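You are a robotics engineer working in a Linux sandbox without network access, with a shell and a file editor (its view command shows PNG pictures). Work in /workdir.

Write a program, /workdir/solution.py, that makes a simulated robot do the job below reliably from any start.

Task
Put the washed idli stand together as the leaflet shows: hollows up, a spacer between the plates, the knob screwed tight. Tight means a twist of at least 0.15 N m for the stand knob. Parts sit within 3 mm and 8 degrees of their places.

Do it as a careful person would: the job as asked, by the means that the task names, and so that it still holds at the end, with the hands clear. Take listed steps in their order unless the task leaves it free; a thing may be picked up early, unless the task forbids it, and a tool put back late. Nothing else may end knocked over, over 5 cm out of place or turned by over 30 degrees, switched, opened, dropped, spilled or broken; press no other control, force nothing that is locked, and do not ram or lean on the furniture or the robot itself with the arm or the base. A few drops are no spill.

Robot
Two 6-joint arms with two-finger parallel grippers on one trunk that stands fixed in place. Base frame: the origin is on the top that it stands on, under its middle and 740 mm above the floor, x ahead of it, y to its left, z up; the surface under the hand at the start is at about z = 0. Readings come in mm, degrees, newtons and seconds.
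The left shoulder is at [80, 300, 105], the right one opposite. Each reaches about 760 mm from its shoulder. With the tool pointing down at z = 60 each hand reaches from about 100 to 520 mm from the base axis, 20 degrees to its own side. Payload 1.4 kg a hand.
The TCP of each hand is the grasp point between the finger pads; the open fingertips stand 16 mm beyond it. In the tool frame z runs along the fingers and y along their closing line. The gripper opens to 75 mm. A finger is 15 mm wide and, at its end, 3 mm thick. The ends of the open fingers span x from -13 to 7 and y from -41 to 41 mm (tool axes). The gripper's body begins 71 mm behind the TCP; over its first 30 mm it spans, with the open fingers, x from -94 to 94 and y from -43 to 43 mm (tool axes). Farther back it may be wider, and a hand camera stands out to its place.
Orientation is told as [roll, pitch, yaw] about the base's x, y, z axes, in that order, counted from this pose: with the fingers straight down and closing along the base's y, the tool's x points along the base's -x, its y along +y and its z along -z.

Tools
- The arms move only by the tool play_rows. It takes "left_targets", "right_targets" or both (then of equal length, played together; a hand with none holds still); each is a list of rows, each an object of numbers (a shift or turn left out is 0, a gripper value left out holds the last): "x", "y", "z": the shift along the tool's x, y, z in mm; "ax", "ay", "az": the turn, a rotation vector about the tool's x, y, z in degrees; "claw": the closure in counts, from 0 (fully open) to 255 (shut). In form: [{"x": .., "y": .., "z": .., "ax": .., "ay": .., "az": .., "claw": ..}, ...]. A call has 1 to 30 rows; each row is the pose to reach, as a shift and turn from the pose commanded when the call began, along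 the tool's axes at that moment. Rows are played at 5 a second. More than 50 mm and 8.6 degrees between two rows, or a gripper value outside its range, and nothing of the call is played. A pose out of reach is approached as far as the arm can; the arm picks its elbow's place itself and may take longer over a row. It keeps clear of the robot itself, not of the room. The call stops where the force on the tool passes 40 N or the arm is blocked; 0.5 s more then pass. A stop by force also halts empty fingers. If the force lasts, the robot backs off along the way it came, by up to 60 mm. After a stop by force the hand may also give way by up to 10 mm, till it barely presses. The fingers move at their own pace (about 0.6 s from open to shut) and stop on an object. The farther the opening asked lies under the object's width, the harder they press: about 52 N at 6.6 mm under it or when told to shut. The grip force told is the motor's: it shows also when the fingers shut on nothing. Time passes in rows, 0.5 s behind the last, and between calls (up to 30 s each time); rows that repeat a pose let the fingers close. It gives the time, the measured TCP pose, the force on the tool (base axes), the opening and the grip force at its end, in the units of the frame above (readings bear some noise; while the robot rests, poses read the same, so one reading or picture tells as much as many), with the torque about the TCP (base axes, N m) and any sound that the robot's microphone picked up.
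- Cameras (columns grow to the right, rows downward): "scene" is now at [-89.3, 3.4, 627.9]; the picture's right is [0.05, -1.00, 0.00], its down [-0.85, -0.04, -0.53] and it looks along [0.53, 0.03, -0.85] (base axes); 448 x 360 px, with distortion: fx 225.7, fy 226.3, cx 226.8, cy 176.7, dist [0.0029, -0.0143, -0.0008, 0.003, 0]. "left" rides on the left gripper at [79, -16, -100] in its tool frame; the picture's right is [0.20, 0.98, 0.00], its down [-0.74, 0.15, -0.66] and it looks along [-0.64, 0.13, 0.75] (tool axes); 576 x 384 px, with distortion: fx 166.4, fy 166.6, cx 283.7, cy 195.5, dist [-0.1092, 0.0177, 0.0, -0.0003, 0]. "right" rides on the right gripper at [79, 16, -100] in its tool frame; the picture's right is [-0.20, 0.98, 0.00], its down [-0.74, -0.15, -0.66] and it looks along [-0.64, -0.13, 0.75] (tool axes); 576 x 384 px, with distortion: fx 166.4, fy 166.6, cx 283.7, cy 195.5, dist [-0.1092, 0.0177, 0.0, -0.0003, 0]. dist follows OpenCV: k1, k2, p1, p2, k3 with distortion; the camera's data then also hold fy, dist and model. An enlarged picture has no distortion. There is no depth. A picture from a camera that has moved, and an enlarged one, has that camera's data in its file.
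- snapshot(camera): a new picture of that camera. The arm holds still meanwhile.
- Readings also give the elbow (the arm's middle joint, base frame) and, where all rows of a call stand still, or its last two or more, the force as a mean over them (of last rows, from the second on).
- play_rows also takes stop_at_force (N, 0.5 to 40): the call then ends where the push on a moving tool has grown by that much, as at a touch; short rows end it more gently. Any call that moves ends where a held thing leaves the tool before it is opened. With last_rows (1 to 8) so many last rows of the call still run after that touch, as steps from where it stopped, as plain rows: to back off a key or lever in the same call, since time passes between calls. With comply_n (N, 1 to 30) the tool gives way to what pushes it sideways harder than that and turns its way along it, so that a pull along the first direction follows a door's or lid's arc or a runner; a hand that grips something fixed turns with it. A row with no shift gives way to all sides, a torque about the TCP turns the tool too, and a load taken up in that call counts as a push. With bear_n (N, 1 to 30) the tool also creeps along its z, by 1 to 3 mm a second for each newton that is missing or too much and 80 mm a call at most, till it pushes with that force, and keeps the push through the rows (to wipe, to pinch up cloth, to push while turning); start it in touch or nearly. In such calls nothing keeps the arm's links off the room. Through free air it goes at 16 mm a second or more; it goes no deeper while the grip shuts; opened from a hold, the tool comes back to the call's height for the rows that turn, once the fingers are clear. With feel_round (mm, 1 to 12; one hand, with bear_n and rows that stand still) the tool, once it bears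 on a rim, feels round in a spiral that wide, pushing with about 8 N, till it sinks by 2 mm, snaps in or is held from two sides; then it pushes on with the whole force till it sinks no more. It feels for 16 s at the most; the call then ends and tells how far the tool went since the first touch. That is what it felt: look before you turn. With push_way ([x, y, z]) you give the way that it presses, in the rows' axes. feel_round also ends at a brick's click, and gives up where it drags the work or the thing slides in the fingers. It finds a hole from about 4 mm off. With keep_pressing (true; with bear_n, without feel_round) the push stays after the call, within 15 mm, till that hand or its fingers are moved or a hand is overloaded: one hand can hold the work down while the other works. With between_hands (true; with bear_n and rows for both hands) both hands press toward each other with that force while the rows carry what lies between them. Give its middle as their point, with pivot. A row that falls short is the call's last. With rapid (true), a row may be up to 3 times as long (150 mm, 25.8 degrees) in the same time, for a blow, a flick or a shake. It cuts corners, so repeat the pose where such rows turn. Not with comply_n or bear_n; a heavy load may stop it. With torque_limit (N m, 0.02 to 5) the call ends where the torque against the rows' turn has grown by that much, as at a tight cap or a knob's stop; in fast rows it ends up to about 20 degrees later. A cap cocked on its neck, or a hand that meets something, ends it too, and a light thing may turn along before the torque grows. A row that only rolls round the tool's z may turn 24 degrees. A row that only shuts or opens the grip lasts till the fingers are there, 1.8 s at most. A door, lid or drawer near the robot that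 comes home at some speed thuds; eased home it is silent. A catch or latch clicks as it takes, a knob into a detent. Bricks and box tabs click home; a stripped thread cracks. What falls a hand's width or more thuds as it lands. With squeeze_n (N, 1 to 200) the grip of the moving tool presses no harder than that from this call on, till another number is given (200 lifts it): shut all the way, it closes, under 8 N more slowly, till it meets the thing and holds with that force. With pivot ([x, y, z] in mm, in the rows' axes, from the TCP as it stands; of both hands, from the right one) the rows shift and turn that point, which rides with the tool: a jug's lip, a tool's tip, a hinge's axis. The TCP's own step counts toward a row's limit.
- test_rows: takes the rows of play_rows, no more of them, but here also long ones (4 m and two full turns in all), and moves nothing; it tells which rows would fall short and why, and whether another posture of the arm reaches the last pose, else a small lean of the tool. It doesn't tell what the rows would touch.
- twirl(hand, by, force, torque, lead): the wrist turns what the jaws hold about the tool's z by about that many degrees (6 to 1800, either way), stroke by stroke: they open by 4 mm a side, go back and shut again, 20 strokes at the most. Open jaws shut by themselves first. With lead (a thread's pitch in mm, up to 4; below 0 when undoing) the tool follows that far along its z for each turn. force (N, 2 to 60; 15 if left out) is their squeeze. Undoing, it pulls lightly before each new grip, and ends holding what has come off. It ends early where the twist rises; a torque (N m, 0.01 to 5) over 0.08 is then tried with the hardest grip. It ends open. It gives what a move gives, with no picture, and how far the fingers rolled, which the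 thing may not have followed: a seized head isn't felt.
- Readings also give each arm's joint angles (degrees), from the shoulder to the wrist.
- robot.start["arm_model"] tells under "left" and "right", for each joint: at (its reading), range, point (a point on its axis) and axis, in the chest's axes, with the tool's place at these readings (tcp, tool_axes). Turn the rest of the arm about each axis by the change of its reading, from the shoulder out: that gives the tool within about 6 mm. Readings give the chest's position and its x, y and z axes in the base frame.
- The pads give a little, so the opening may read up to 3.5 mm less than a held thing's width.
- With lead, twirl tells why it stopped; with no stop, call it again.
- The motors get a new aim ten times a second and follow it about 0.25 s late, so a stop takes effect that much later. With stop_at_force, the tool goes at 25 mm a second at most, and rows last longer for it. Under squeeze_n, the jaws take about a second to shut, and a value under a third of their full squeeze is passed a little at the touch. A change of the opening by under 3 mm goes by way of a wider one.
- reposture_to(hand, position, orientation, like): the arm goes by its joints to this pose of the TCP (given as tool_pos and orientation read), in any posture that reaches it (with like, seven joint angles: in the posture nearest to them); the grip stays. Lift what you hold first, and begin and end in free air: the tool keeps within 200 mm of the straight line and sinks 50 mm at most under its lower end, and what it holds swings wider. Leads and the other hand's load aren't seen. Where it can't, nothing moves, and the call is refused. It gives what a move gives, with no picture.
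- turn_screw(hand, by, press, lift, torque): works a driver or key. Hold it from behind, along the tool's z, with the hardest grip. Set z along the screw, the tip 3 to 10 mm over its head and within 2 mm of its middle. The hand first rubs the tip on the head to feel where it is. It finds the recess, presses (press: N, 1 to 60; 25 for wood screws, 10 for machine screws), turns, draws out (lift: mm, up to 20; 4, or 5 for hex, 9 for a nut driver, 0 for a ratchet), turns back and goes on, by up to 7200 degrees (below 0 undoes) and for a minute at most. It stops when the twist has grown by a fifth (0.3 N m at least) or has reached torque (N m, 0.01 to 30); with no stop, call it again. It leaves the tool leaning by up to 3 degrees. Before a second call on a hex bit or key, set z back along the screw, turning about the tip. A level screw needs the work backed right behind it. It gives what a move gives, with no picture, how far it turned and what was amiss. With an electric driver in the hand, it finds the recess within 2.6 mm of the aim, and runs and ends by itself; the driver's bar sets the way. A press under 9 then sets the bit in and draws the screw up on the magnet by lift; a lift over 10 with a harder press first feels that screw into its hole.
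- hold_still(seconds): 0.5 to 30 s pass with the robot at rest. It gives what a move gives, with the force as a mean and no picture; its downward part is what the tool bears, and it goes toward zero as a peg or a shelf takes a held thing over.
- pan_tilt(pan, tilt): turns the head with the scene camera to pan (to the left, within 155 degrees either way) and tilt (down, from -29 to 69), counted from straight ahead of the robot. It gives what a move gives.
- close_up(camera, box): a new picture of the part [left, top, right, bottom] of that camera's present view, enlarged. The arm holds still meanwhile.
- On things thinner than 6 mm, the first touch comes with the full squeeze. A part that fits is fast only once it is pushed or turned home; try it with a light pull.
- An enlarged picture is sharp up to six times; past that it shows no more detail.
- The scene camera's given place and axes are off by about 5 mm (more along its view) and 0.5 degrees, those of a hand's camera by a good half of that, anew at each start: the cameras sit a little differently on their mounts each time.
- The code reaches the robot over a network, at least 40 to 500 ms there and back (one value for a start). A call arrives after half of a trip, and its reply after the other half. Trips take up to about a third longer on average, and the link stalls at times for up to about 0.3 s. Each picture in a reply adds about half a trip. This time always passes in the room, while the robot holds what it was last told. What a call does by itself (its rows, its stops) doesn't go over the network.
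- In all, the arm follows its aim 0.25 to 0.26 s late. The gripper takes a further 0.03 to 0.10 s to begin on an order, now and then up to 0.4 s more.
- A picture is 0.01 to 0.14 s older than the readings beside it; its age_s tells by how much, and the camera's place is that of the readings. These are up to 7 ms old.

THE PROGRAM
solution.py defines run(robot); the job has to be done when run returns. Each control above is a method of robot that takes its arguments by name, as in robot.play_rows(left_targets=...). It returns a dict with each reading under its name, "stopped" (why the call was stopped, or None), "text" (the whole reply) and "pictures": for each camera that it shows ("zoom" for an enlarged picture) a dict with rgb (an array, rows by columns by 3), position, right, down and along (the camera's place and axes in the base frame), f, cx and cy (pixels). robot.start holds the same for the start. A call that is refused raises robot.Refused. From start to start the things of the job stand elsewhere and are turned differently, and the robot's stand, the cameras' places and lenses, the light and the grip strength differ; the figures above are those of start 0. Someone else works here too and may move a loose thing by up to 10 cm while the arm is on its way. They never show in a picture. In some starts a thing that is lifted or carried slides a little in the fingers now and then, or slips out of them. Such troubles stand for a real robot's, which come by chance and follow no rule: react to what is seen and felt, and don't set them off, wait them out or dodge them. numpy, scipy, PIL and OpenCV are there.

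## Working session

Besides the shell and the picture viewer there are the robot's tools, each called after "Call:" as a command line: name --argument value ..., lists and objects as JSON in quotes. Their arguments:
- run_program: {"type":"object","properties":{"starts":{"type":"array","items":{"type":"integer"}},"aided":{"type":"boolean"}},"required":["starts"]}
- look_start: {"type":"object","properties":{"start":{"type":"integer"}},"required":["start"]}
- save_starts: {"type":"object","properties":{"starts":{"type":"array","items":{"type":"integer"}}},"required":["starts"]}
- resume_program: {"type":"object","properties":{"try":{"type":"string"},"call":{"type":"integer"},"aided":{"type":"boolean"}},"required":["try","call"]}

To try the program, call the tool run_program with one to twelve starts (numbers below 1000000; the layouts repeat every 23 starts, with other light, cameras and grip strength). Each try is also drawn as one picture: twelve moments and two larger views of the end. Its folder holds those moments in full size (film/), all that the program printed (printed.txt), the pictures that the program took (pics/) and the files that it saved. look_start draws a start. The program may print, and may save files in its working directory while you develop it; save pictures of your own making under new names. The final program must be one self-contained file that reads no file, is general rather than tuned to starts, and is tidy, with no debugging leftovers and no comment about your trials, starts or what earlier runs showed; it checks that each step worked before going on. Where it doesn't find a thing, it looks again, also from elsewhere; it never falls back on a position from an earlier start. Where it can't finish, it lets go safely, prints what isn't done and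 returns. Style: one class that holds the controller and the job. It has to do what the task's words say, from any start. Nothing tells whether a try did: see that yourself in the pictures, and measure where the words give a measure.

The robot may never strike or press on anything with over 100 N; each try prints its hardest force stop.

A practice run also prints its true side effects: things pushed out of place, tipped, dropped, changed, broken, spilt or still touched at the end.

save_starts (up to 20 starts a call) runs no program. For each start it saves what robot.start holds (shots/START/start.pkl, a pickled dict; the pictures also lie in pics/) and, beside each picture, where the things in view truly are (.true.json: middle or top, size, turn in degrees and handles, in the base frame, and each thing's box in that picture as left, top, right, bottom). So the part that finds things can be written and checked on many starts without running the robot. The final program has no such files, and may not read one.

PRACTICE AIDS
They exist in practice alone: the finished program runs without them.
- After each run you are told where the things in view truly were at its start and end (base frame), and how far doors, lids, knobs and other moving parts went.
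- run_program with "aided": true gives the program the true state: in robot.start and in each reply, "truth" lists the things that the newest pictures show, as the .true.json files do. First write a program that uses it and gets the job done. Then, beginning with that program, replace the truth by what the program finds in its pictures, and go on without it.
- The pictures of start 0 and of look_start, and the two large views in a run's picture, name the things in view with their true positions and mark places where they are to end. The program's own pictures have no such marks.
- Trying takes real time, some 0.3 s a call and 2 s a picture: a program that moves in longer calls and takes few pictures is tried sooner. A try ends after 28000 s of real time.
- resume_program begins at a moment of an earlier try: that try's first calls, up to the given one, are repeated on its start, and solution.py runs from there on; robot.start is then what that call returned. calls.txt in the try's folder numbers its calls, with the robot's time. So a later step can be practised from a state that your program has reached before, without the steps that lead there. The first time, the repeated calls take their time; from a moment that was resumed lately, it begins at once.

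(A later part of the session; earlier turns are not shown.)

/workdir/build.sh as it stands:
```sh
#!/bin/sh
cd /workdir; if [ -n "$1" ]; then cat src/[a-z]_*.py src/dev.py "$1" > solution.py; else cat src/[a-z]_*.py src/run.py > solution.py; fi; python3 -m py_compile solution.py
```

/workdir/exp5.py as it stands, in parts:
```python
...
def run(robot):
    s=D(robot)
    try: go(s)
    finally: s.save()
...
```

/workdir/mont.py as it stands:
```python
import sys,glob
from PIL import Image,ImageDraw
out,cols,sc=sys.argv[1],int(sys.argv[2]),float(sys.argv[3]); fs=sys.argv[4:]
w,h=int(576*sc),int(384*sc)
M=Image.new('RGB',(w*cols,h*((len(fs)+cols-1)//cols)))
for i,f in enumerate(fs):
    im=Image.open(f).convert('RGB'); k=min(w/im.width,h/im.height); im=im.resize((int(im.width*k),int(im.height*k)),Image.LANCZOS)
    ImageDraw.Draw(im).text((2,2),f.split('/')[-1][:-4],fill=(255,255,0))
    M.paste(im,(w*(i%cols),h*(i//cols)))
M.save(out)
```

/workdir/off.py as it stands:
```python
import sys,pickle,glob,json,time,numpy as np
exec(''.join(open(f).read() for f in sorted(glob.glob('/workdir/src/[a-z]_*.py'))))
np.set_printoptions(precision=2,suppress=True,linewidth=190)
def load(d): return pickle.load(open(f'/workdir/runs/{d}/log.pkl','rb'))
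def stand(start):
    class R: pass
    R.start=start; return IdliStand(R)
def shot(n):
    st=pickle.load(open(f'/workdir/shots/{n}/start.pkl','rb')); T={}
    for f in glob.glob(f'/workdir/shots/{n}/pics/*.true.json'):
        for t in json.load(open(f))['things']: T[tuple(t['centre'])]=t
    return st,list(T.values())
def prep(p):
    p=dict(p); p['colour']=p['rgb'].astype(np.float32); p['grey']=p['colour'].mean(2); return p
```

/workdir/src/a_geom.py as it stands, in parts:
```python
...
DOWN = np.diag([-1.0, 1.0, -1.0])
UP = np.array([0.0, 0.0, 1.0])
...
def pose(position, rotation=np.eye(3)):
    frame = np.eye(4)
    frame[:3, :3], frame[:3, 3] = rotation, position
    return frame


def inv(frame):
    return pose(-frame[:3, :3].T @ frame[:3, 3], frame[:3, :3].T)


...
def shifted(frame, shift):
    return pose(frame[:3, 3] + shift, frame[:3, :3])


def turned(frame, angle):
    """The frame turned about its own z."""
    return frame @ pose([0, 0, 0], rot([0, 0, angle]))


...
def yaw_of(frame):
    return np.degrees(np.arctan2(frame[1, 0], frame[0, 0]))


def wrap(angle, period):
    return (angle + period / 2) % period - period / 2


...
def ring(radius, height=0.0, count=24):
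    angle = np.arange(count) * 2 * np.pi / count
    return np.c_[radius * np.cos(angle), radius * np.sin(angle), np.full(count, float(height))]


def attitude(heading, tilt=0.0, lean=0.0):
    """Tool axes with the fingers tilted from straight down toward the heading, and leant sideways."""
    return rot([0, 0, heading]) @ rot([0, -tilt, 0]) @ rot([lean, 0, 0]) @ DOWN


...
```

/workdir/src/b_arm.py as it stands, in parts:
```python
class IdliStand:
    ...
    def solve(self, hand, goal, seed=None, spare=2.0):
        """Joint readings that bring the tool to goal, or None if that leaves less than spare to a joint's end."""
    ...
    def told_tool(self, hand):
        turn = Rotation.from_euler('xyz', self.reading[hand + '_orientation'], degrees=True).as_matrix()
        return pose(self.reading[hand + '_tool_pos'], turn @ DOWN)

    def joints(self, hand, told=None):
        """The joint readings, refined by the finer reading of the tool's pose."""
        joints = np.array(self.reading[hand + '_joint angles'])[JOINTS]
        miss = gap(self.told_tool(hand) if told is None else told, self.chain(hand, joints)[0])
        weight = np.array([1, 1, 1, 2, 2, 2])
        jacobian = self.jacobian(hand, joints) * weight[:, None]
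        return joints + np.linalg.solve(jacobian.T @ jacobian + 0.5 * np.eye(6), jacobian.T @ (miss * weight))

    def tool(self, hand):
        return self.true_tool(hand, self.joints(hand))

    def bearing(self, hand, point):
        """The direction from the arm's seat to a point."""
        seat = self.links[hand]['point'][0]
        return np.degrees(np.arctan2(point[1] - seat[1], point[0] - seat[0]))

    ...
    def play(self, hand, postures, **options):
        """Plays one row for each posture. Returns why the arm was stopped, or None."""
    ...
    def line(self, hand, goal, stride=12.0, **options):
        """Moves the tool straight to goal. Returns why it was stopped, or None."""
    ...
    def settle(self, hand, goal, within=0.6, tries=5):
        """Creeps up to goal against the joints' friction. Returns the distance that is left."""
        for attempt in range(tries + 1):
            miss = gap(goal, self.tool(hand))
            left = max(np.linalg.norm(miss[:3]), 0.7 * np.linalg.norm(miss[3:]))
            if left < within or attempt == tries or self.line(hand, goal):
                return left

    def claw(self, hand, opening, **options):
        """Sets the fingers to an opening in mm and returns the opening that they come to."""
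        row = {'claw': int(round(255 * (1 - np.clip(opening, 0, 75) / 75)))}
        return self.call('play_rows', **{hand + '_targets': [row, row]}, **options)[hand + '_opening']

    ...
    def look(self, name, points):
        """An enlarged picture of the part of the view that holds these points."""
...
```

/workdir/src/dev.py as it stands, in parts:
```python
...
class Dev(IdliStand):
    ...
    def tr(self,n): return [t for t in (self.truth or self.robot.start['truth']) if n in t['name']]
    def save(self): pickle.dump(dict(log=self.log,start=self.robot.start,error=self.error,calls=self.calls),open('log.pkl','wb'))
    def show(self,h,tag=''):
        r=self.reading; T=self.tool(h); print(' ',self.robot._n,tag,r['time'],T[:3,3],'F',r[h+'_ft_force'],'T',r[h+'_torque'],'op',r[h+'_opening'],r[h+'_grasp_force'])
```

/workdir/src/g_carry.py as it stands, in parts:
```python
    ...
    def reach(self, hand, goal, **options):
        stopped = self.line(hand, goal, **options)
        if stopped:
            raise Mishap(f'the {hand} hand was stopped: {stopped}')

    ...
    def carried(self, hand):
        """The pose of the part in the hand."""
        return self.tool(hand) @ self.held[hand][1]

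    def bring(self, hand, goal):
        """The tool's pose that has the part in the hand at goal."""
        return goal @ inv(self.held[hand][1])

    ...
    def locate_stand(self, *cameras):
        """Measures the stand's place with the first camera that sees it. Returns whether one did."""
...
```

Call:
run_program --starts '[1,2,3,5]' --aided true

```text
start 1: the program crashed; ended at 292 s after 209 calls; force stops 0; side effects: none; picture: runs/010_start1/film.png
truly, at the start (base frame, mm): idli stand foot middle [304.0, -78.0, 65.0], turned -155.0 degrees; idli plate middle [290.0, 215.0, 16.0], turned -90.0 degrees; idli plate middle [260.0, -300.0, 16.0], turned -67.0 degrees; spacer sleeve middle [207.0, -486.0, 16.0], turned -87.0 degrees; idli plate middle [450.0, 325.0, 16.0], turned -50.0 degrees; spacer sleeve middle [251.0, 89.0, 12.0], turned -159.0 degrees; idli plate middle [426.0, -402.0, 16.0], turned -27.0 degrees; stand knob middle [442.0, -256.0, 24.0], turned -87.0 degrees; green tray middle [370.0, 270.0, 6.0], turned -90.0 degrees; light green tray middle [343.0, -351.0, 6.0], turned -87.0 degrees; leaflet middle [651.0, -71.0, 133.0], turned -89.0 degrees
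truly, at the end (base frame, mm): idli stand foot middle [305.0, -78.0, 65.0], turned -154.0 degrees; idli plate middle [320.0, 212.0, 16.0], turned -90.0 degrees; spacer sleeve middle [305.0, -79.0, 72.0], turned -77.0 degrees; idli plate middle [305.0, -79.0, 58.0], turned -15.0 degrees; idli plate middle [450.0, 325.0, 16.0], turned -50.0 degrees; spacer sleeve middle [251.0, 89.0, 12.0], turned -159.0 degrees; idli plate middle [305.0, -79.0, 31.0], turned 30.0 degrees; stand knob middle [442.0, -256.0, 24.0], turned -87.0 degrees; green tray middle [370.0, 270.0, 6.0], turned -90.0 degrees; light green tray middle [343.0, -351.0, 6.0], turned -87.0 degrees
-0.07 -0.14]
90 spacer right [ 197.73 -483.82   16.  ] score 5.4 tilt 22
    spacer [0. 0. 0.] 0
    spacer [0. 0. 0.] 0
    spacer [-0.37  0.51  0.12] 1
  102 lifted 159.1 [ 195.89 -481.07   64.18] F [0.0, 1.2, -1.9] T [-0.06, -0.05, -0.06] op 16.4 50.2
    spacer [ 2.5  -0.07  0.57] 1
   off [-1.11  0.78  0.42]
    spacer [-1.1   0.74 -0.5 ] 0
    spacer [ 0.   -0.06  1.01] 0
  117 threaded 172.9 [292.67 -76.97 148.54] F [0.5, -0.9, -0.9] T [-0.04, 0.01, -0.01] op 16.4 50.2
    spacer [ 0.24 -0.97 -0.12] 1
  128 let go 185.6 [291.81 -76.48 162.78] F [-1.6, -1.0, -2.3] T [0.06, -0.08, 0.0] op 31.7 0.1
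    spacer [ 0.62 -0.81  0.57] 0
    spacer [ 0.62 -0.81  0.57] 0
seated [ 0.62 -0.81  0.57  0.    0.    0.  ]
132 plate right [ 251.46 -298.33   17.75] score 6.4 tilt 14
  143 lifted 210.7 [ 254.39 -377.6    68.35] F [1.1, 0.2, -2.2] T [-0.12, -0.04, 0.01] op 2.4 50.1
  157 threaded 224.0 [ 359.67 -120.81  141.4 ] F [0.7, 1.2, 0.2] T [-0.04, -0.05, 0.0] op 2.4 50.0
  165 let go 232.3 [ 359.63 -120.28  103.24] F [-0.3, -0.2, -1.0] T [0.01, -0.03, -0.01] op 17.4 0.0
seated [ 0.29 -0.26 -0.08 -0.    0.06  0.01]
168 spacer left [211.54 394.    16.  ] score 5.2 tilt 22
    spacer [0. 0. 0.] 0
    spacer [0. 0. 0.] 0
    spacer [-0.75  0.52  0.66] 0
  179 lifted 251.8 [209.94 391.99  65.8 ] F [-1.1, 0.8, -2.2] T [0.04, -0.06, -0.04] op 16.2 49.7
    spacer [ 0.47 -0.03 -2.66] 1
   off [-0.21 -0.84  1.95]
    spacer [-0.47 -0.62  1.8 ] 1
    spacer [0.2  0.05 0.47] 1
  193 threaded 265.5 [295.23 -75.98 149.15] F [1.8, -2.7, 1.5] T [0.04, 0.05, -0.05] op 16.0 49.6
    spacer [-0.51  1.11  0.2 ] 1
  203 let go 275.9 [296.91 -78.85 170.63] F [-1.0, 2.4, -0.5] T [0.0, -0.04, -0.02] op 32.0 0.1
    spacer [-0.35 -0.22  0.4 ] 0
    spacer [-0.35 -0.22  0.4 ] 0
seated [-0.35 -0.22  0.4   0.    0.    0.  ]
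207 plate left [283.14 216.9   17.41] score 6.2 tilt 22
Traceback (most recent call last):
  File "solution.py", line 775, in run
    try: go(s)
         ~~^^^
  File "solution.py", line 792, in go
    s.phase='pick'; s.pick(h,kind,part,grip); s.show(h,'lifted')
                    ~~~~~~^^^^^^^^^^^^^^^^^^
  File "solution.py", line 652, in pick
    raise Mishap(f'the {kind} is no longer where it was')
<run_path>.Mishap: the plate is no longer where it was

start 2: the program crashed; ended at 405 s after 232 calls; force stops 0; side effects: none; picture: runs/010_start2/film.png
truly, at the start (base frame, mm): idli stand foot middle [160.0, 13.0, 65.0], turned -137.0 degrees; idli plate middle [221.0, 259.0, 16.0], turned -94.0 degrees; spacer sleeve middle [185.0, 522.0, 12.0], turned -171.0 degrees; idli plate middle [240.0, -265.0, 16.0], turned -70.0 degrees; idli plate middle [388.0, 358.0, 16.0], turned -54.0 degrees; spacer sleeve middle [282.0, 96.0, 12.0], turned -150.0 degrees; idli plate middle [400.0, -375.0, 16.0], turned -30.0 degrees; stand knob middle [424.0, -230.0, 24.0], turned -90.0 degrees; light green tray middle [320.0, -320.0, 6.0], turned -90.0 degrees; green tray middle [305.0, 308.0, 6.0], turned -94.0 degrees; leaflet middle [598.0, -38.0, 133.0], turned -89.0 degrees
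truly, at the end (base frame, mm): idli stand foot middle [160.0, 13.0, 65.0], turned -137.0 degrees; idli plate middle [221.0, 259.0, 16.0], turned -94.0 degrees; spacer sleeve middle [160.0, 14.0, 72.0], turned 68.0 degrees; idli plate middle [160.0, 14.0, 85.0], turned -40.0 degrees; idli plate middle [159.0, 13.0, 58.0], turned -85.0 degrees; idli plate middle [160.0, 13.0, 31.0], turned 50.0 degrees; stand knob middle [424.0, -230.0, 24.0], turned -90.0 degrees; light green tray middle [320.0, -320.0, 6.0], turned -90.0 degrees; green tray middle [305.0, 308.0, 6.0], turned -94.0 degrees
08, 0.02, 0.02] op 15.8 60.4
    spacer [-0.62  0.24  0.04] 0
  123 let go 226.4 [160.81  19.62 168.79] F [-0.4, 0.4, -1.2] T [-0.01, -0.02, -0.01] op 31.8 0.0
    spacer [ 0.63 -0.1   0.23] 0
    spacer [ 0.63 -0.1   0.23] 0
seated [ 0.63 -0.1   0.23  0.    0.    0.  ]
127 plate left [387.98 363.27  17.56] score 6.3 tilt 14
  138 lifted 259.2 [405.72 440.32  63.1 ] F [0.0, 0.2, -2.1] T [0.09, -0.04, 0.03] op 1.7 60.1
  152 threaded 278.7 [215.46  73.23 142.55] F [1.1, -1.5, -0.7] T [0.09, -0.08, 0.02] op 1.7 60.5
  160 let go 290.7 [216.33  71.2  106.8 ] F [0.4, 0.1, -0.5] T [0.03, -0.02, 0.02] op 16.7 0.0
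seated [-0.44  0.41 -0.04 -0.01  0.01 -0.07]
163 spacer left [184.58 526.29  12.  ] score 5.0 tilt 22
    spacer [0. 0. 0.] 0
    spacer [0. 0. 0.] 0
    spacer [ 1.25 -0.48 -0.35] 1
  174 lifted 313.3 [183.68 523.22  59.99] F [-0.8, -1.2, -1.3] T [0.06, -0.03, 0.0] op 16.6 59.9
    spacer [ 1.53 -0.09  1.07] 0
   off [-0.3   0.04  0.26]
    spacer [-0.47 -0.34  0.22] 0
    spacer [-0.68 -0.4  -0.13] 0
  185 threaded 328.8 [159.13  20.54 151.07] F [0.9, -0.4, -0.1] T [0.04, 0.01, 0.02] op 16.6 59.6
    spacer [ 0.73  1.42 -0.61] 0
  193 let go 341.2 [158.16  19.33 169.93] F [0.4, 1.8, -1.0] T [-0.02, -0.04, -0.02] op 31.7 0.1
    spacer [0.74 0.43 0.66] 0
    spacer [0.74 0.43 0.66] 0
seated [0.74 0.43 0.66 0.   0.   0.  ]
197 plate right [ 241.76 -260.45   17.48] score 6.4 tilt 14
  211 lifted 372.8 [ 269.53 -334.63   68.18] F [-0.4, -0.4, -1.6] T [-0.04, -0.07, -0.01] op 3.0 60.5
  222 threaded 388.1 [220.3  -33.37 142.18] F [-0.9, -1.7, -2.4] T [-0.13, -0.07, -0.06] op 3.0 60.5
  230 let go 398.8 [220.43 -31.95 136.5 ] F [1.1, 0.8, -2.2] T [0.04, -0.05, -0.02] op 16.9 0.0
seated [ 0.63  0.14 -0.06  0.01  0.   -0.18]
Traceback (most recent call last):
  File "solution.py", line 775, in run
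    try: go(s)
         ~~^^^
  File "solution.py", line 790, in go
    (sc,grip,target),h,part=max(((s.plan(h,kind,p,seat,True),h,p) for p in s.loose[kind] for h in hands if apart(p[:3,3],s.links[h]['point'][0])<600),key=lambda e:e[0][0])
                            ~~~^^^^^^^^^^^^^^^^^^^^^^^^^^^^^^^^^^^^^^^^^^^^^^^^^^^^^^^^^^^^^^^^^^^^^^^^^^^^^^^^^^^^^^^^^^^^^^^^^^^^^^^^^^^^^^^^^^^^^^^^^^^^^^^^^^^^^^^^^^^^
ValueError: max() iterable argument is empty

start 3: the program crashed; ended at 355 s after 244 calls; force stops 0; side effects: none; picture: runs/010_start3/film.png
truly, at the start (base frame, mm): idli stand foot middle [170.0, -24.0, 65.0], turned 32.0 degrees; idli plate middle [290.0, 215.0, 16.0], turned -90.0 degrees; spacer sleeve middle [38.0, 154.0, 12.0], turned -138.0 degrees; idli plate middle [265.0, -249.0, 16.0], turned -72.0 degrees; spacer sleeve middle [262.0, -551.0, 12.0], turned -169.0 degrees; idli plate middle [450.0, 325.0, 16.0], turned -50.0 degrees; spacer sleeve middle [511.0, 74.0, 12.0], turned 85.0 degrees; idli plate middle [421.0, -364.0, 16.0], turned -32.0 degrees; stand knob middle [450.0, -220.0, 24.0], turned -92.0 degrees; green tray middle [370.0, 270.0, 6.0], turned -90.0 degrees; light green tray middle [343.0, -306.0, 6.0], turned -92.0 degrees; leaflet middle [645.0, -50.0, 133.0], turned -90.0 degrees
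truly, at the end (base frame, mm): idli plate middle [171.0, -23.0, 58.0], turned -165.0 degrees; spacer sleeve middle [18.0, 99.0, 12.0], turned -137.0 degrees; idli plate middle [171.0, -23.0, 85.0], turned -30.0 degrees; idli plate middle [171.0, -23.0, 31.0], turned -120.0 degrees; spacer sleeve middle [171.0, -23.0, 72.0], turned 45.0 degrees; idli plate middle [421.0, -364.0, 16.0], turned -32.0 degrees; stand knob middle [450.0, -220.0, 24.0], turned -92.0 degrees; green tray middle [370.0, 270.0, 6.0], turned -90.0 degrees
0.49] 0
    spacer [0.92 0.54 0.49] 0
seated [0.92 0.54 0.49 0.   0.   0.  ]
129 plate left [290.46 213.39  17.43] score 6.5 tilt 14
  143 lifted 226.3 [275.77 290.02  69.14] F [0.5, -0.7, -2.4] T [0.07, -0.01, 0.03] op 1.6 52.8
  154 threaded 238.7 [241.92   9.37 141.54] F [0.9, -0.3, -0.7] T [0.09, -0.08, 0.03] op 1.6 53.6
  162 let go 247.9 [243.39   7.1  106.51] F [-0.6, 0.9, -1.3] T [-0.04, -0.07, 0.02] op 16.7 0.1
seated [0.28 0.33 0.07 0.1  0.17 0.07]
165 spacer left [511.51  72.38  12.  ] score 5.0 tilt 22
    spacer [0. 0. 0.] 0
    spacer [0. 0. 0.] 0
    spacer [-0.49 -0.29  0.06] 1
  178 lifted 270.2 [507.59  74.46  55.95] F [-1.6, 0.0, 0.0] T [-0.01, -0.04, 0.01] op 15.8 53.3
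    spacer [ 0.26  0.11 -1.04] 0
   off [0.32 0.27 0.55]
    spacer [ 0.33 -0.34  0.89] 0
    spacer [-0.39  0.5   0.11] 0
  188 threaded 279.8 [171.59 -22.68 151.51] F [-0.6, 0.2, 0.4] T [0.02, -0.02, 0.03] op 15.8 52.9
    spacer [-0.12  0.09 -0.37] 0
  196 let go 289.8 [171.67 -23.32 171.69] F [-0.9, 3.0, -3.0] T [-0.08, -0.01, -0.05] op 31.5 0.1
    spacer [0.12 0.25 0.8 ] 0
    spacer [0.12 0.25 0.8 ] 0
seated [0.12 0.25 0.8  0.   0.   0.  ]
200 plate right [ 265.31 -250.28   17.79] score 6.5 tilt 14
  213 lifted 314.8 [ 275.12 -328.62   69.4 ] F [-2.5, 1.8, -2.8] T [-0.1, -0.05, -0.02] op 1.6 53.0
  224 threaded 326.5 [229.3  -76.17 141.92] F [-0.3, 1.5, -0.8] T [-0.09, -0.05, -0.01] op 1.6 53.1
  230 let go 333.1 [230.11 -74.41 134.5 ] F [2.0, 3.5, 0.5] T [-0.07, 0.04, 0.0] op 16.8 0.0
seated [-0.4   0.14  0.02  0.07 -0.01 -0.22]
233 spacer right [ 38.54 152.67  12.  ] score 4.9 tilt 22
  far {'name': 'spacer sleeve', 'centre': [18.0, 99.0, 12.0], 'size': [18.0, 18.0, 24.0], 'yaw': -137.0, 'tilt': 0, 'foot_top_z': [0.0, 24.0]}
  far {'name': 'spacer sleeve', 'centre': [18.0, 99.0, 12.0], 'size': [18.0, 18.0, 24.0], 'yaw': -137.0, 'tilt': 0, 'foot_top_z': [0.0, 24.0]}
Traceback (most recent call last):
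  File "solution.py", line 775, in run
    try: go(s)
         ~~^^^
  File "solution.py", line 792, in go
    s.phase='pick'; s.pick(h,kind,part,grip); s.show(h,'lifted')
                    ~~~~~~^^^^^^^^^^^^^^^^^^
  File "solution.py", line 663, in pick
    raise Mishap(f'the fingers missed the {kind}')
<run_path>.Mishap: the fingers missed the spacer

start 5: the program ran to its end; ended at 434 s after 322 calls; force stops 0; side effects: idli knob is still touched; picture: runs/010_start5/film.png
truly, at the start (base frame, mm): idli stand foot middle [300.0, -93.0, 65.0], turned -70.0 degrees; idli plate middle [275.0, 255.0, 16.0], turned -92.0 degrees; idli plate middle [253.0, -329.0, 16.0], turned -63.0 degrees; spacer sleeve middle [261.0, -513.0, 16.0], turned 130.0 degrees; idli plate middle [439.0, 360.0, 16.0], turned -52.0 degrees; spacer sleeve middle [360.0, 81.0, 12.0], turned 6.0 degrees; idli plate middle [425.0, -418.0, 16.0], turned -23.0 degrees; stand knob middle [432.0, -271.0, 24.0], turned -83.0 degrees; green tray middle [357.0, 308.0, 6.0], turned -92.0 degrees; light green tray middle [339.0, -374.0, 6.0], turned -83.0 degrees; leaflet middle [645.0, -50.0, 133.0], turned -90.0 degrees
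truly, at the end (base frame, mm): idli stand foot middle [300.0, -93.0, 66.0], turned -70.0 degrees; idli plate middle [301.0, -93.0, 112.0], turned 175.0 degrees; idli plate middle [300.0, -93.0, 58.0], turned -5.0 degrees; idli plate middle [301.0, -93.0, 85.0], turned -140.0 degrees; spacer sleeve middle [301.0, -93.0, 99.0], turned -8.0 degrees; idli plate middle [300.0, -93.0, 31.0], turned 39.0 degrees; stand knob middle [300.0, -92.0, 141.0], turned -43.0 degrees; light green tray middle [339.0, -374.0, 6.0], turned -83.0 degrees; leaflet middle [645.0, -50.0, 133.0], turned -90.0 degrees; green tray middle [357.0, 308.0, 6.0], turned -92.0 degrees
7.83] score 6.2 tilt 22
  206 lifted 302.2 [385.73 432.35  61.99] F [1.9, 0.0, -1.6] T [0.09, 0.03, 0.03] op 2.2 54.4
  220 threaded 317.0 [364.72 -49.06 145.75] F [3.9, -4.8, 1.8] T [0.08, -0.06, 0.03] op 2.2 55.0
  228 let go 325.0 [366.06 -54.11 143.68] F [-1.6, 2.2, -1.6] T [0.0, -0.06, 0.02] op 16.7 0.1
seated [ 0.17  0.1  -0.02  0.04 -0.05  0.09]
231 spacer left [354.05  85.17  12.  ] score 5.0 tilt 22
    spacer [0. 0. 0.] 0
    spacer [0. 0. 0.] 0
    spacer [-0.09  0.1  -0.04] 0
  244 lifted 345.0 [351.42  87.64  60.03] F [0.1, -0.2, -0.7] T [-0.01, -0.02, 0.05] op 16.9 54.7
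    spacer [ 0.79 -3.09  1.51] 1
   off [ 0.76 -1.53  3.21]
    spacer [-0.82  1.4  -0.45] 1
    spacer [ 0.2  -0.27  0.31] 0
  254 threaded 353.8 [296.39 -87.09 149.92] F [0.7, -1.7, 0.6] T [0.03, -0.02, -0.03] op 16.9 54.6
    spacer [-0.83  0.26 -0.18] 1
  262 let go 362.1 [298.71 -90.09 171.51] F [-0.2, 0.6, -1.6] T [-0.05, -0.04, -0.05] op 31.7 0.0
    spacer [0.49 0.37 0.67] 0
    spacer [0.49 0.37 0.67] 0
seated [0.49 0.37 0.67 0.   0.   0.  ]
266 plate left [267.45 258.55  17.21] score 5.9 tilt 22
  278 lifted 385.6 [209.96 317.55  64.96] F [0.8, -0.4, -2.0] T [0.04, 0.03, -0.04] op 1.6 55.5
  290 threaded 398.7 [361.95 -42.76 147.48] F [0.5, 0.0, -1.2] T [0.07, -0.04, -0.01] op 1.6 55.0
  297 let go 404.9 [361.5  -44.47 177.01] F [-3.0, 2.5, -1.6] T [0.01, -0.03, 0.01] op 16.5 0.2
seated [ 0.54  0.36 -0.29  0.04 -0.03  0.02]
300 knob right [ 429.98 -265.95   23.6 ] score 6.1 tilt 22
    knob [0. 0. 0.] 0
    knob [0. 0. 0.] 0
    knob [-0.46  0.1  -0.91] 1
  311 lifted 422.8 [ 426.1  -266.74   70.61] F [0.5, -0.1, -2.3] T [-0.04, -0.09, -0.02] op 32.3 55.1
   off [-0.39  0.13 -0.28]
    knob [ 0.4  -1.18  0.49] 0
  316 over 428.3 [295.4  -89.39 171.  ] F [-0.4, 0.5, 0.0] T [-0.02, 0.0, -0.02] op 32.3 54.8
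  317 131.9063980008146 429.4 [296.   -87.89 168.91] F [-0.2, 0.7, -0.1] T [-0.05, 0.04, 0.0] op 32.3 55.4
  318 128.7968615500798 430.5 [295.55 -89.72 165.8 ] F [1.6, 1.8, 1.9] T [-0.07, 0.03, 0.0] op 32.3 54.8
  319 126.40805200512159 431.3 [295.46 -89.42 163.41] F [1.2, 1.5, 1.8] T [-0.05, 0.08, -0.03] op 32.3 55.2
  320 124.3923422327938 432.1 [295.78 -89.74 161.4 ] F [0.7, -0.4, 0.2] T [-0.01, 0.01, -0.02] op 32.3 55.0
  321 123.99808192621646 433.0 [295.69 -89.54 161.  ] F [0.5, 0.8, 1.0] T [-0.02, 0.03, 0.03] op 32.3 54.5
  322 120.89753994512466 434.0 [295.71 -90.15 157.9 ] F [-0.3, -0.8, 1.0] T [0.17, -0.03, 0.02] op 32.3 55.1
    knob [-0.91  1.73 -0.08] 0
```

```bash
cd /workdir && cat > ls_log.py <<'E'
from off import *
import subprocess
L=load(sys.argv[1]); fs=[f"runs/{sys.argv[1]}/pics/{e['n']:03d}_zoom.png" for e in L['log'] if any(e['tag'].startswith(t) for t in sys.argv[2].split(','))]
import os
print([(e['n'],e['cam'],e['tag']) for e in L['log'] if any(e['tag'].startswith(t) for t in sys.argv[2].split(','))])
fs=fs[int(sys.argv[3]):int(sys.argv[4])]
subprocess.run(['python3','mont.py','v/m.png',sys.argv[5],sys.argv[6]]+fs)
E
python3 ls_log.py 010_start5 spacer,knob 18 34 4 0.75
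```

```text
[(85, 'right', 'spacer:pick'), (92, 'right', 'spacer:pick'), (95, 'right', 'spacer:pick'), (97, 'right', 'spacer:thread'), (101, 'right', 'spacer:thread'), (106, 'right', 'spacer:thread'), (112, 'right', 'spacer:thread'), (118, 'right', 'spacer:seated'), (120, 'scene', 'spacer:seated'), (159, 'left', 'spacer:pick'), (164, 'left', 'spacer:pick'), (167, 'left', 'spacer:pick'), (169, 'left', 'spacer:thread'), (172, 'left', 'spacer:thread'), (181, 'left', 'spacer:thread'), (186, 'left', 'spacer:thread'), (192, 'left', 'spacer:seated'), (194, 'scene', 'spacer:seated'), (234, 'left', 'spacer:pick'), (241, 'left', 'spacer:pick'), (244, 'left', 'spacer:pick'), (246, 'left', 'spacer:thread'), (249, 'left', 'spacer:thread'), (254, 'left', 'spacer:thread'), (257, 'left', 'spacer:thread'), (263, 'left', 'spacer:seated'), (265, 'scene', 'spacer:seated'), (303, 'right', 'knob:pick'), (308, 'right', 'knob:pick'), (311, 'right', 'knob:pick'), (315, 'right', 'knob:thread'), (323, 'right', 'knob:thread')]Traceback (most recent call last):
  File "/workdir/mont.py", line 7, in <module>
    im=Image.open(f).convert('RGB'); k=min(w/im.width,h/im.height); im=im.resize((int(im.width*k),int(im.height*k)),Image.LANCZOS)
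       ~~~~~~~~~~^^^
    fp = builtins.open(filename, "rb")
FileNotFoundError: [Errno 2] No such file or directory: 'runs/010_start5/pics/234_zoom.png'
```

View /workdir/v/m.png

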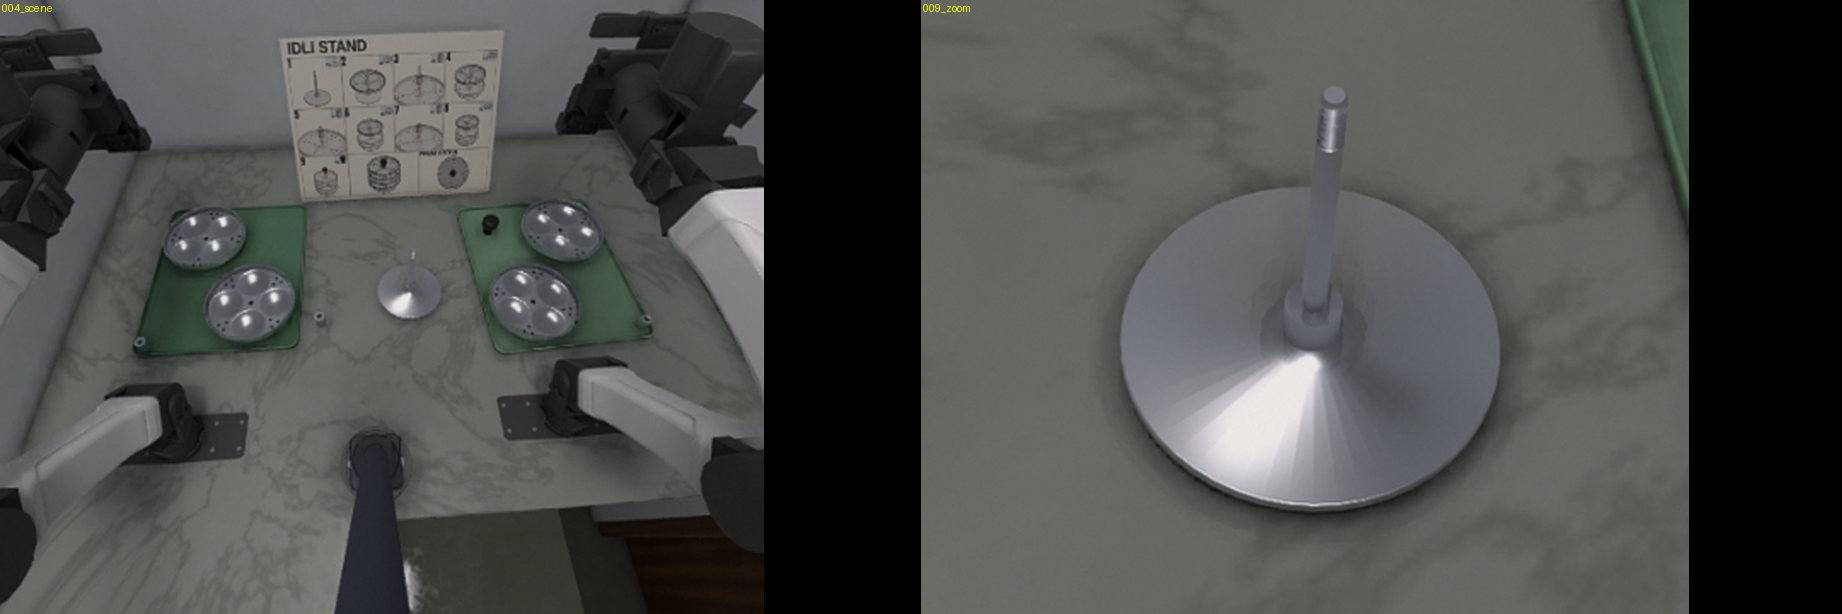

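```bash
cd /workdir && cat >> off.py <<'E'
def montage(ims,cols,sc=1.,labels=None,out='v/m.png'):
    w,h=int(576*sc),int(384*sc); M=np.zeros((h*((len(ims)+cols-1)//cols),w*cols,3),np.uint8)
    for i,im in enumerate(ims):
        k=min(w/im.shape[1],h/im.shape[0]); im=cv2.resize(np.ascontiguousarray(im),None,fx=k,fy=k,interpolation=cv2.INTER_AREA if k<1 else cv2.INTER_CUBIC)[:h,:w].copy()
        if labels: cv2.putText(im,str(labels[i]),(2,12),0,0.4,(255,255,0),1)
        M[h*(i//cols):h*(i//cols)+im.shape[0],w*(i%cols):w*(i%cols)+im.shape[1]]=im
    cv2.imwrite(out,M[...,::-1])
E
cat > ls_log.py <<'E'
from off import *
L=load(sys.argv[1]); es=[e for e in L['log'] if any(e['tag'].startswith(t) for t in sys.argv[2].split(','))]
print(len(es)); es=es[int(sys.argv[3]):int(sys.argv[4])]
montage([e['pic']['rgb'] for e in es],int(sys.argv[5]),float(sys.argv[6]),[f"{e['n']} {e['cam']} {e['tag']}" for e in es])
E
python3 ls_log.py 010_start5 spacer,knob 18 34 4 0.75; ls runs/010_start5/pics | wc -l
```

```text
32
204
```

View /workdir/v/m.png

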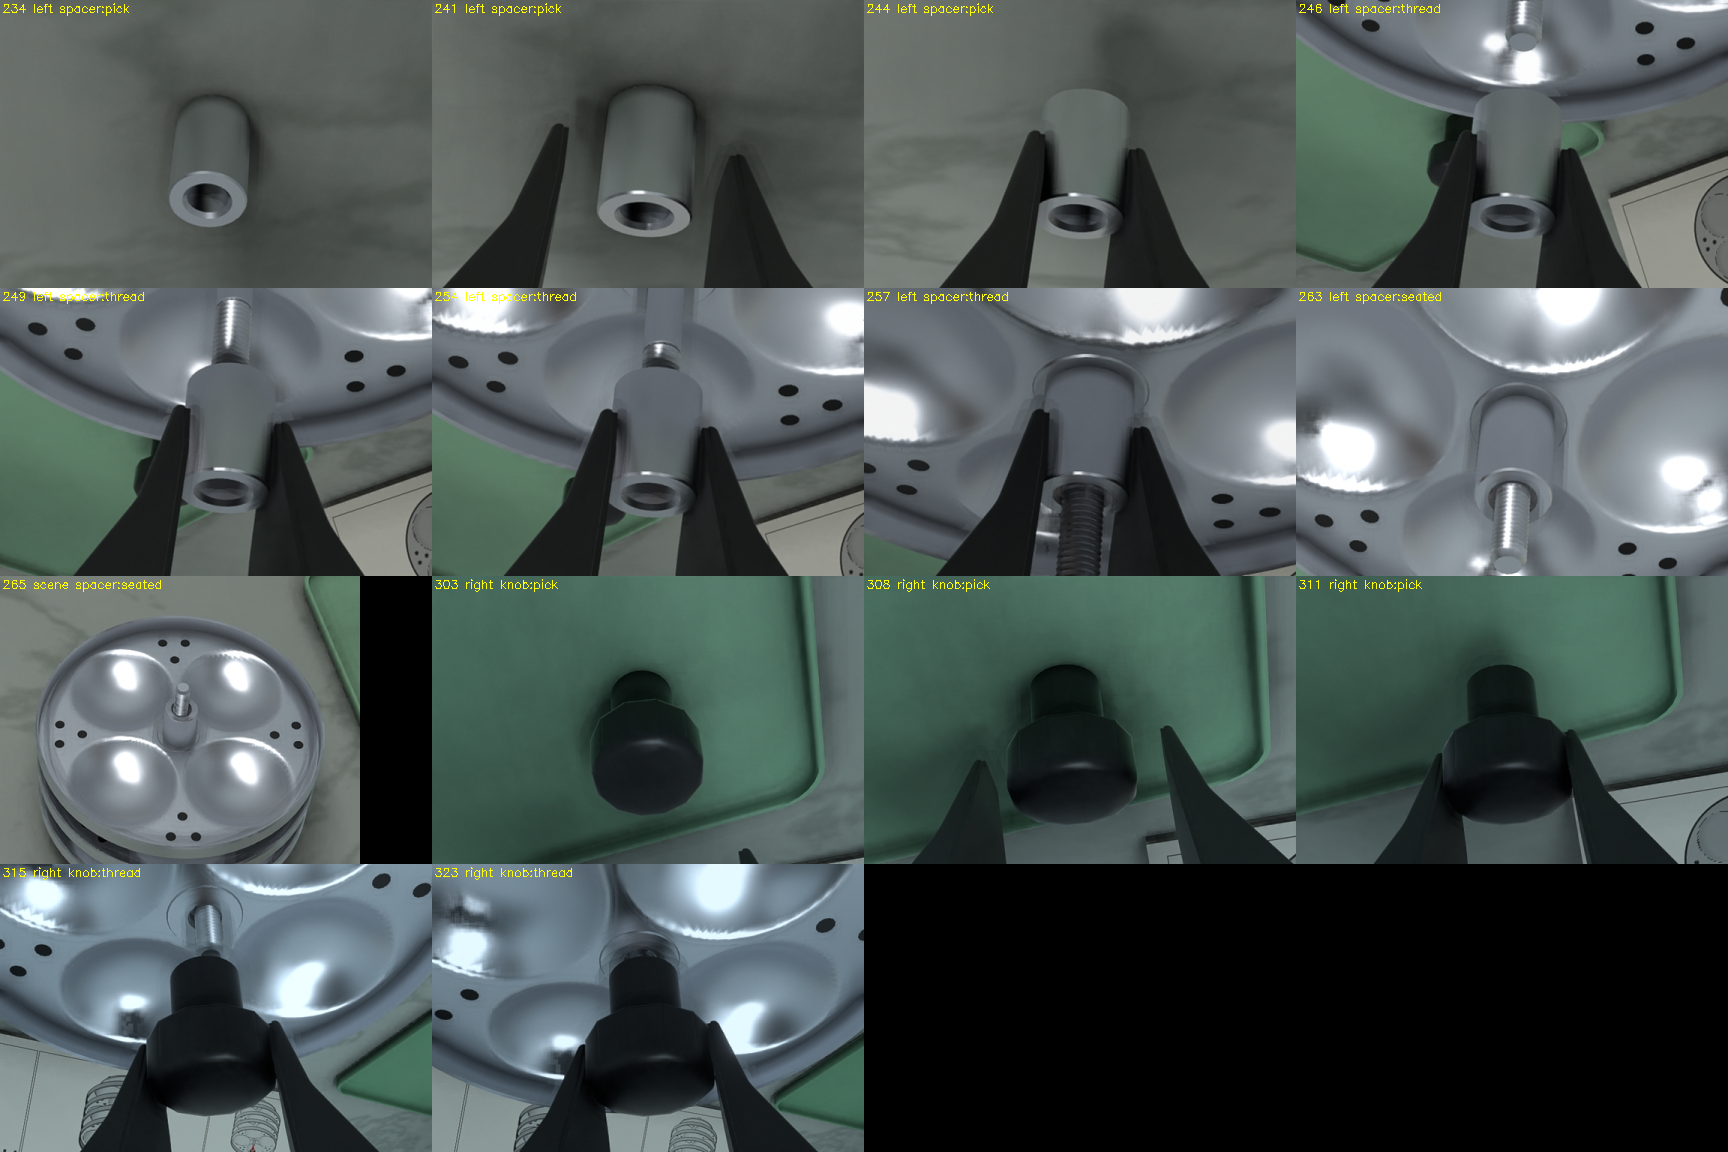

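```bash
cd /workdir && cat > mkres.py <<'E'
from off import *
import base64,zlib
L=load(sys.argv[1]); st={k:v for k,v in L['start'].items()}
st['pictures']={k:dict(v,rgb=np.zeros_like(v['rgb'])) for k,v in st['pictures'].items()}
blob=base64.b64encode(zlib.compress(pickle.dumps((st,L['error'])))).decode()
open('exp_res.py','w').write(f'''import base64,zlib
def restore(cls,robot):
    st,err=pickle.loads(zlib.decompress(base64.b64decode("{blob}")))
    now=robot.start; robot.start=st; s=cls(robot); s.reading=now; s.error=err
    for k,v in err['state'].items(): setattr(s,k,v)
    return s
'''+open(sys.argv[2]).read())
E
cat > exp6.py <<'E'
def run(robot):
    s=restore(Dev,robot)
    try: go(s)
    finally: s.save()
def go(s):
    h='right'; s.tag='screw'
    def kz(): return round(s.carried(h)[2,3]-19.5,1)
    def over(z,yaw=0): return s.bring(h,pose([*s.foot[:2],z+19.5],turned(s.target,yaw)[:3,:3]))
    for z in (119,117,115,113):
        s.line(h,over(z),stride=2); s.show(h,kz())
        if kz()-z>1.8: break
    hd=yaw_of(s.tool(h)@pose([0,0,0],DOWN)); b=s.bearing(h,s.foot); print('heading',hd,b)
    grip=s.held[h][1]
    def arc(a,dz=0,**o):
        K=pose(s.carried(h)[:3,3]); g=inv(K)@s.tool(h); n=int(abs(a)/7.5)+1; q=s.joints(h); Q=[]
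        for i in range(1,n+1):
            q=s.solve(h,shifted(turned(K,a*i/n),dz*i/n*UP)@g,q,spare=-1); Q.append(q)
        return s.play(h,Q,**o)
    def tt(): s.look(h,s.carried(h)[:3,3]+ring(30)); print('     ',[(t['name'][:9],t['centre'],t['yaw'],t['tilt']) for t in s.truth if t['centre'][2]>100 and 'leaf' not in t['name']])
    for k in range(16):
        hd=yaw_of(s.tool(h)@pose([0,0,0],DOWN))
        down=(s.told_tool(h)[:3,:3].T@-UP).tolist()
        a=wrap(b-65-hd,360)
        st=arc(a,a/360*1.25,torque_limit=0.25,bear_n=6,push_way=down); s.show(h,(round(a),kz())); 
        if k in(0,) or st: print(s.reading['text'][:900])
        tt()
        s.claw(h,46)
        if st: break
        z=kz(); arc(130); s.locate_stand(h)
        hd=yaw_of(s.tool(h)@pose([0,0,0],DOWN))
        t=s.tr('knob')[0]; R=attitude(hd,22)
        s.settle(h,pose([*s.foot[:2],t['centre'][2]+9]-R@[1.5,0,9],R),1,2); s.claw(h,0); s.held[h]=('knob',inv(s.tool(h))@pose([*s.foot[:2],t['centre'][2]]))
    s.reach(h,shifted(s.tool(h),25*UP)); s.held[h]=None; s.look('scene',s.foot+ring(90,100))
E
python3 mkres.py 010_start5 exp6.py && ./build.sh exp_res.py; tail -3 runs/010_start5/calls.txt
```

```text
320 433.0 s play_rows
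321 434.0 s play_rows
322 434.1 s close_up
```

Call:
resume_program --try "010_start5" --call 321 --aided true

```text
start 5: the program crashed; ended at 443 s after 5 calls; force stops 0; side effects: none; picture: runs/011_start5/film.png
truly, at the start (base frame, mm): idli stand foot middle [300.0, -93.0, 65.0], turned -70.0 degrees; idli plate middle [275.0, 255.0, 16.0], turned -92.0 degrees; idli plate middle [253.0, -329.0, 16.0], turned -63.0 degrees; spacer sleeve middle [261.0, -513.0, 16.0], turned 130.0 degrees; idli plate middle [439.0, 360.0, 16.0], turned -52.0 degrees; spacer sleeve middle [360.0, 81.0, 12.0], turned 6.0 degrees; idli plate middle [425.0, -418.0, 16.0], turned -23.0 degrees; stand knob middle [432.0, -271.0, 24.0], turned -83.0 degrees; green tray middle [357.0, 308.0, 6.0], turned -92.0 degrees; light green tray middle [339.0, -374.0, 6.0], turned -83.0 degrees; leaflet middle [645.0, -50.0, 133.0], turned -90.0 degrees
truly, at the end (base frame, mm): idli stand foot middle [301.0, -93.0, 65.0], turned -71.0 degrees; idli plate middle [302.0, -93.0, 112.0], turned 174.0 degrees; idli plate middle [301.0, -93.0, 58.0], turned -6.0 degrees; idli plate middle [301.0, -93.0, 85.0], turned -141.0 degrees; spacer sleeve middle [301.0, -93.0, 99.0], turned -9.0 degrees; idli plate middle [301.0, -93.0, 31.0], turned 39.0 degrees; stand knob middle [301.0, -93.0, 141.0], turned -105.0 degrees; light green tray middle [339.0, -374.0, 6.0], turned -83.0 degrees; leaflet middle [645.0, -50.0, 133.0], turned -90.0 degrees; green tray middle [357.0, 308.0, 6.0], turned -92.0 degrees
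  2 121.0 434.8 [294.29 -90.18 158.01] F [2.9, -0.3, 1.4] T [-0.09, 0.26, 0.01] op 31.8 54.9
heading 40.542397504000824 41.679966701918765
  3 (-64, np.float64(120.1)) 437.3 [295.71 -90.84 157.11] F [-1.5, -0.8, 8.5] T [-0.58, 0.26, 0.04] op 31.8 54.8
time: 437.3
left_tool_pos: [389.9, 341.5, 386.6]
left_orientation: [89.1, 0.1, -90.4]
left_ft_force: [0.4, -0.3, 0.2]
left_torque: [0.0, 0.01, -0.04]
left_opening: 16.6
left_grasp_force: 0.0
left_joint angles: [0.5, -39.8, 0.0, 124.4, 6.3, 90.2, -90.1]
left_elbow: [-88.6, 301.6, 307.6]
right_tool_pos: [300.4, -95.8, 156.9]
right_orientation: [0.5, -23.0, -23.0]
right_ft_force: [-1.5, -0.8, 8.5]
right_torque: [-0.58, 0.26, 0.04]
right_opening: 31.8
right_grasp_force: 54.8
right_joint angles: [44.4, 4.6, 0.0, 91.9, 73.8, 111.0, 65.4]
right_elbow: [88.8, -272.5, 365.8]
right joints allow a turn about the tool's z of: [50.0, -200.0]
chest position: [0.0, -0.0, 105.1]
chest axes: [[1.0, 0.0, 0.0001], [0.0, 1.0, -0.0001], [-0.0001, 0.0001, 1.0]]
head pan, tilt: [-4.3, 57.3]
      [('idli plat', [302.0, -94.0, 113.0], 174.0, 1), ('stand kno', [301.0, -94.0, 141.0], -105.0, 1)]
Traceback (most recent call last):
  File "solution.py", line 759, in run
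    try: go(s)
         ~~^^^
  File "solution.py", line 785, in go
    z=kz(); arc(130); s.locate_stand(h)
                      ~~~~~~~~~~~~~~^^^
  File "solution.py", line 686, in locate_stand
    seen = self.see('plate', camera, self.top_plate())
           ^^^^^^^^
AttributeError: 'Dev' object has no attribute 'see'
```

```bash
cd /workdir && sed -i 's/    s=restore(Dev,robot)/    Dev.see=lambda s,k,c,n: s.see_plate(c,n)\n    s=restore(Dev,robot)/; s/for k in range(16)/for k in range(24)/; s/if k in(0,) or st/if st/' exp6.py && python3 mkres.py 010_start5 exp6.py && ./build.sh exp_res.py
```

```text
(no output)
```

Call:
resume_program --try "010_start5" --call 321 --aided true

```text
start 5: the program ran to its end; ended at 675 s after 142 calls; force stops 0; side effects: none; picture: runs/012_start5/film.png
truly, at the start (base frame, mm): idli stand foot middle [300.0, -93.0, 65.0], turned -70.0 degrees; idli plate middle [275.0, 255.0, 16.0], turned -92.0 degrees; idli plate middle [253.0, -329.0, 16.0], turned -63.0 degrees; spacer sleeve middle [261.0, -513.0, 16.0], turned 130.0 degrees; idli plate middle [439.0, 360.0, 16.0], turned -52.0 degrees; spacer sleeve middle [360.0, 81.0, 12.0], turned 6.0 degrees; idli plate middle [425.0, -418.0, 16.0], turned -23.0 degrees; stand knob middle [432.0, -271.0, 24.0], turned -83.0 degrees; green tray middle [357.0, 308.0, 6.0], turned -92.0 degrees; light green tray middle [339.0, -374.0, 6.0], turned -83.0 degrees; leaflet middle [645.0, -50.0, 133.0], turned -90.0 degrees
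truly, at the end (base frame, mm): idli stand foot middle [362.0, -102.0, 65.0], turned -155.0 degrees; idli plate middle [363.0, -102.0, 112.0], turned 93.0 degrees; idli plate middle [362.0, -102.0, 58.0], turned -91.0 degrees; idli plate middle [363.0, -102.0, 85.0], turned 134.0 degrees; idli plate middle [362.0, -102.0, 31.0], turned -46.0 degrees; stand knob middle [362.0, -102.0, 133.0], turned -150.0 degrees; leaflet middle [645.0, -50.0, 133.0], turned -90.0 degrees; light green tray middle [339.0, -374.0, 6.0], turned -83.0 degrees; green tray middle [357.0, 308.0, 6.0], turned -92.0 degrees
7  153.26] F [-2.7, -0.1, 8.0] T [-0.58, 0.16, 0.05] op 32.2 55.2
      [('idli plat', [351.0, -104.0, 113.0], 119.0, 1), ('stand kno', [350.0, -104.0, 136.0], 164.0, 1)]
  101 (-130, np.float64(114.7)) 607.5 [346.39 -99.48 151.94] F [-4.5, -0.2, 7.8] T [-0.6, 0.12, -0.02] op 32.0 55.2
      [('idli plat', [354.0, -104.0, 113.0], 116.0, 1), ('stand kno', [353.0, -104.0, 136.0], 35.0, 1)]
  108 (-130, np.float64(114.9)) 620.1 [347.81 -98.64 152.23] F [-1.7, 1.2, 6.8] T [-0.56, 0.26, 0.06] op 32.0 54.9
      [('idli plat', [356.0, -104.0, 113.0], 114.0, 1), ('stand kno', [355.0, -103.0, 135.0], -92.0, 1)]
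  115 (-130, np.float64(114.3)) 632.4 [349.91 -99.12 152.56] F [-3.9, 0.3, 6.8] T [-0.66, 0.0, 0.01] op 31.8 55.3
      [('idli plat', [357.0, -103.0, 113.0], 114.0, 1), ('stand kno', [357.0, -103.0, 135.0], 140.0, 1)]
  123 (-130, np.float64(113.9)) 645.7 [351.51 -99.23 151.95] F [-1.8, 1.1, 9.2] T [-0.6, 0.27, 0.02] op 32.0 55.3
      [('idli plat', [359.0, -103.0, 113.0], 112.0, 1), ('stand kno', [358.0, -104.0, 135.0], 13.0, 1)]
  131 (-130, np.float64(113.8)) 659.6 [357.52 -99.18 150.9 ] F [-0.5, 0.5, 7.7] T [-0.58, 0.26, 0.09] op 32.4 54.7
      [('idli plat', [366.0, -104.0, 113.0], 105.0, 1), ('stand kno', [365.0, -104.0, 134.0], -115.0, 1)]
  STOP 139 play_rows stopped in row 7 (right hand): the torque grew by the amount asked; the commanded pose is now the measured one
  139 (-129, np.float64(113.4)) 672.3 [ 357.9  -102.01  150.93] F [-1.9, -0.6, 0.2] T [0.0, 0.07, -0.07] op 32.3 54.4
time: 672.3
left_tool_pos: [389.1, 341.4, 387.5]
left_orientation: [89.3, 0.2, -90.2]
left_ft_force: [-0.7, 0.7, 0.1]
left_torque: [-0.01, 0.0, 0.0]
left_opening: 16.6
left_grasp_force: 0.1
left_joint angles: [0.6, -39.9, 0.0, 124.6, 6.1, 90.4, -90.2]
left_elbow: [-92.1, 304.1, 309.1]
right_tool_pos: [362.4, -107.4, 150.4]
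right_orientation: [1.0, -22.5, 69.8]
right_ft_force: [-1.9, -0.6, 0.2]
right_torque: [0.0, 0.07, -0.07]
right_opening: 32.3
right_grasp_force: 54.4
right_joint angles: [29.8, 10.9, 0.0, 86.6, 65.5, 75.0, -37.9]
right_elbow: [120.8, -266.3, 361.2]
right joints allow a turn about the tool's z of: [160.0, -80.0]
chest position: [0.0, -0.0, 105.1]
chest axes: [[1.0, 0.0, 0.0], [0.0, 1.0, 0.0], [0.0, 0.0, 1.0]]
head pan, tilt: [-4.3, 57.3]
stopped in row 7 (right hand): the torque grew by the amount asked; the commanded pose is now the measured one
      [('idli plat', [363.0, -102.0, 112.0], 93.0, 0), ('stand kno', [362.0, -102.0, 133.0], -150.0, 0)]
```

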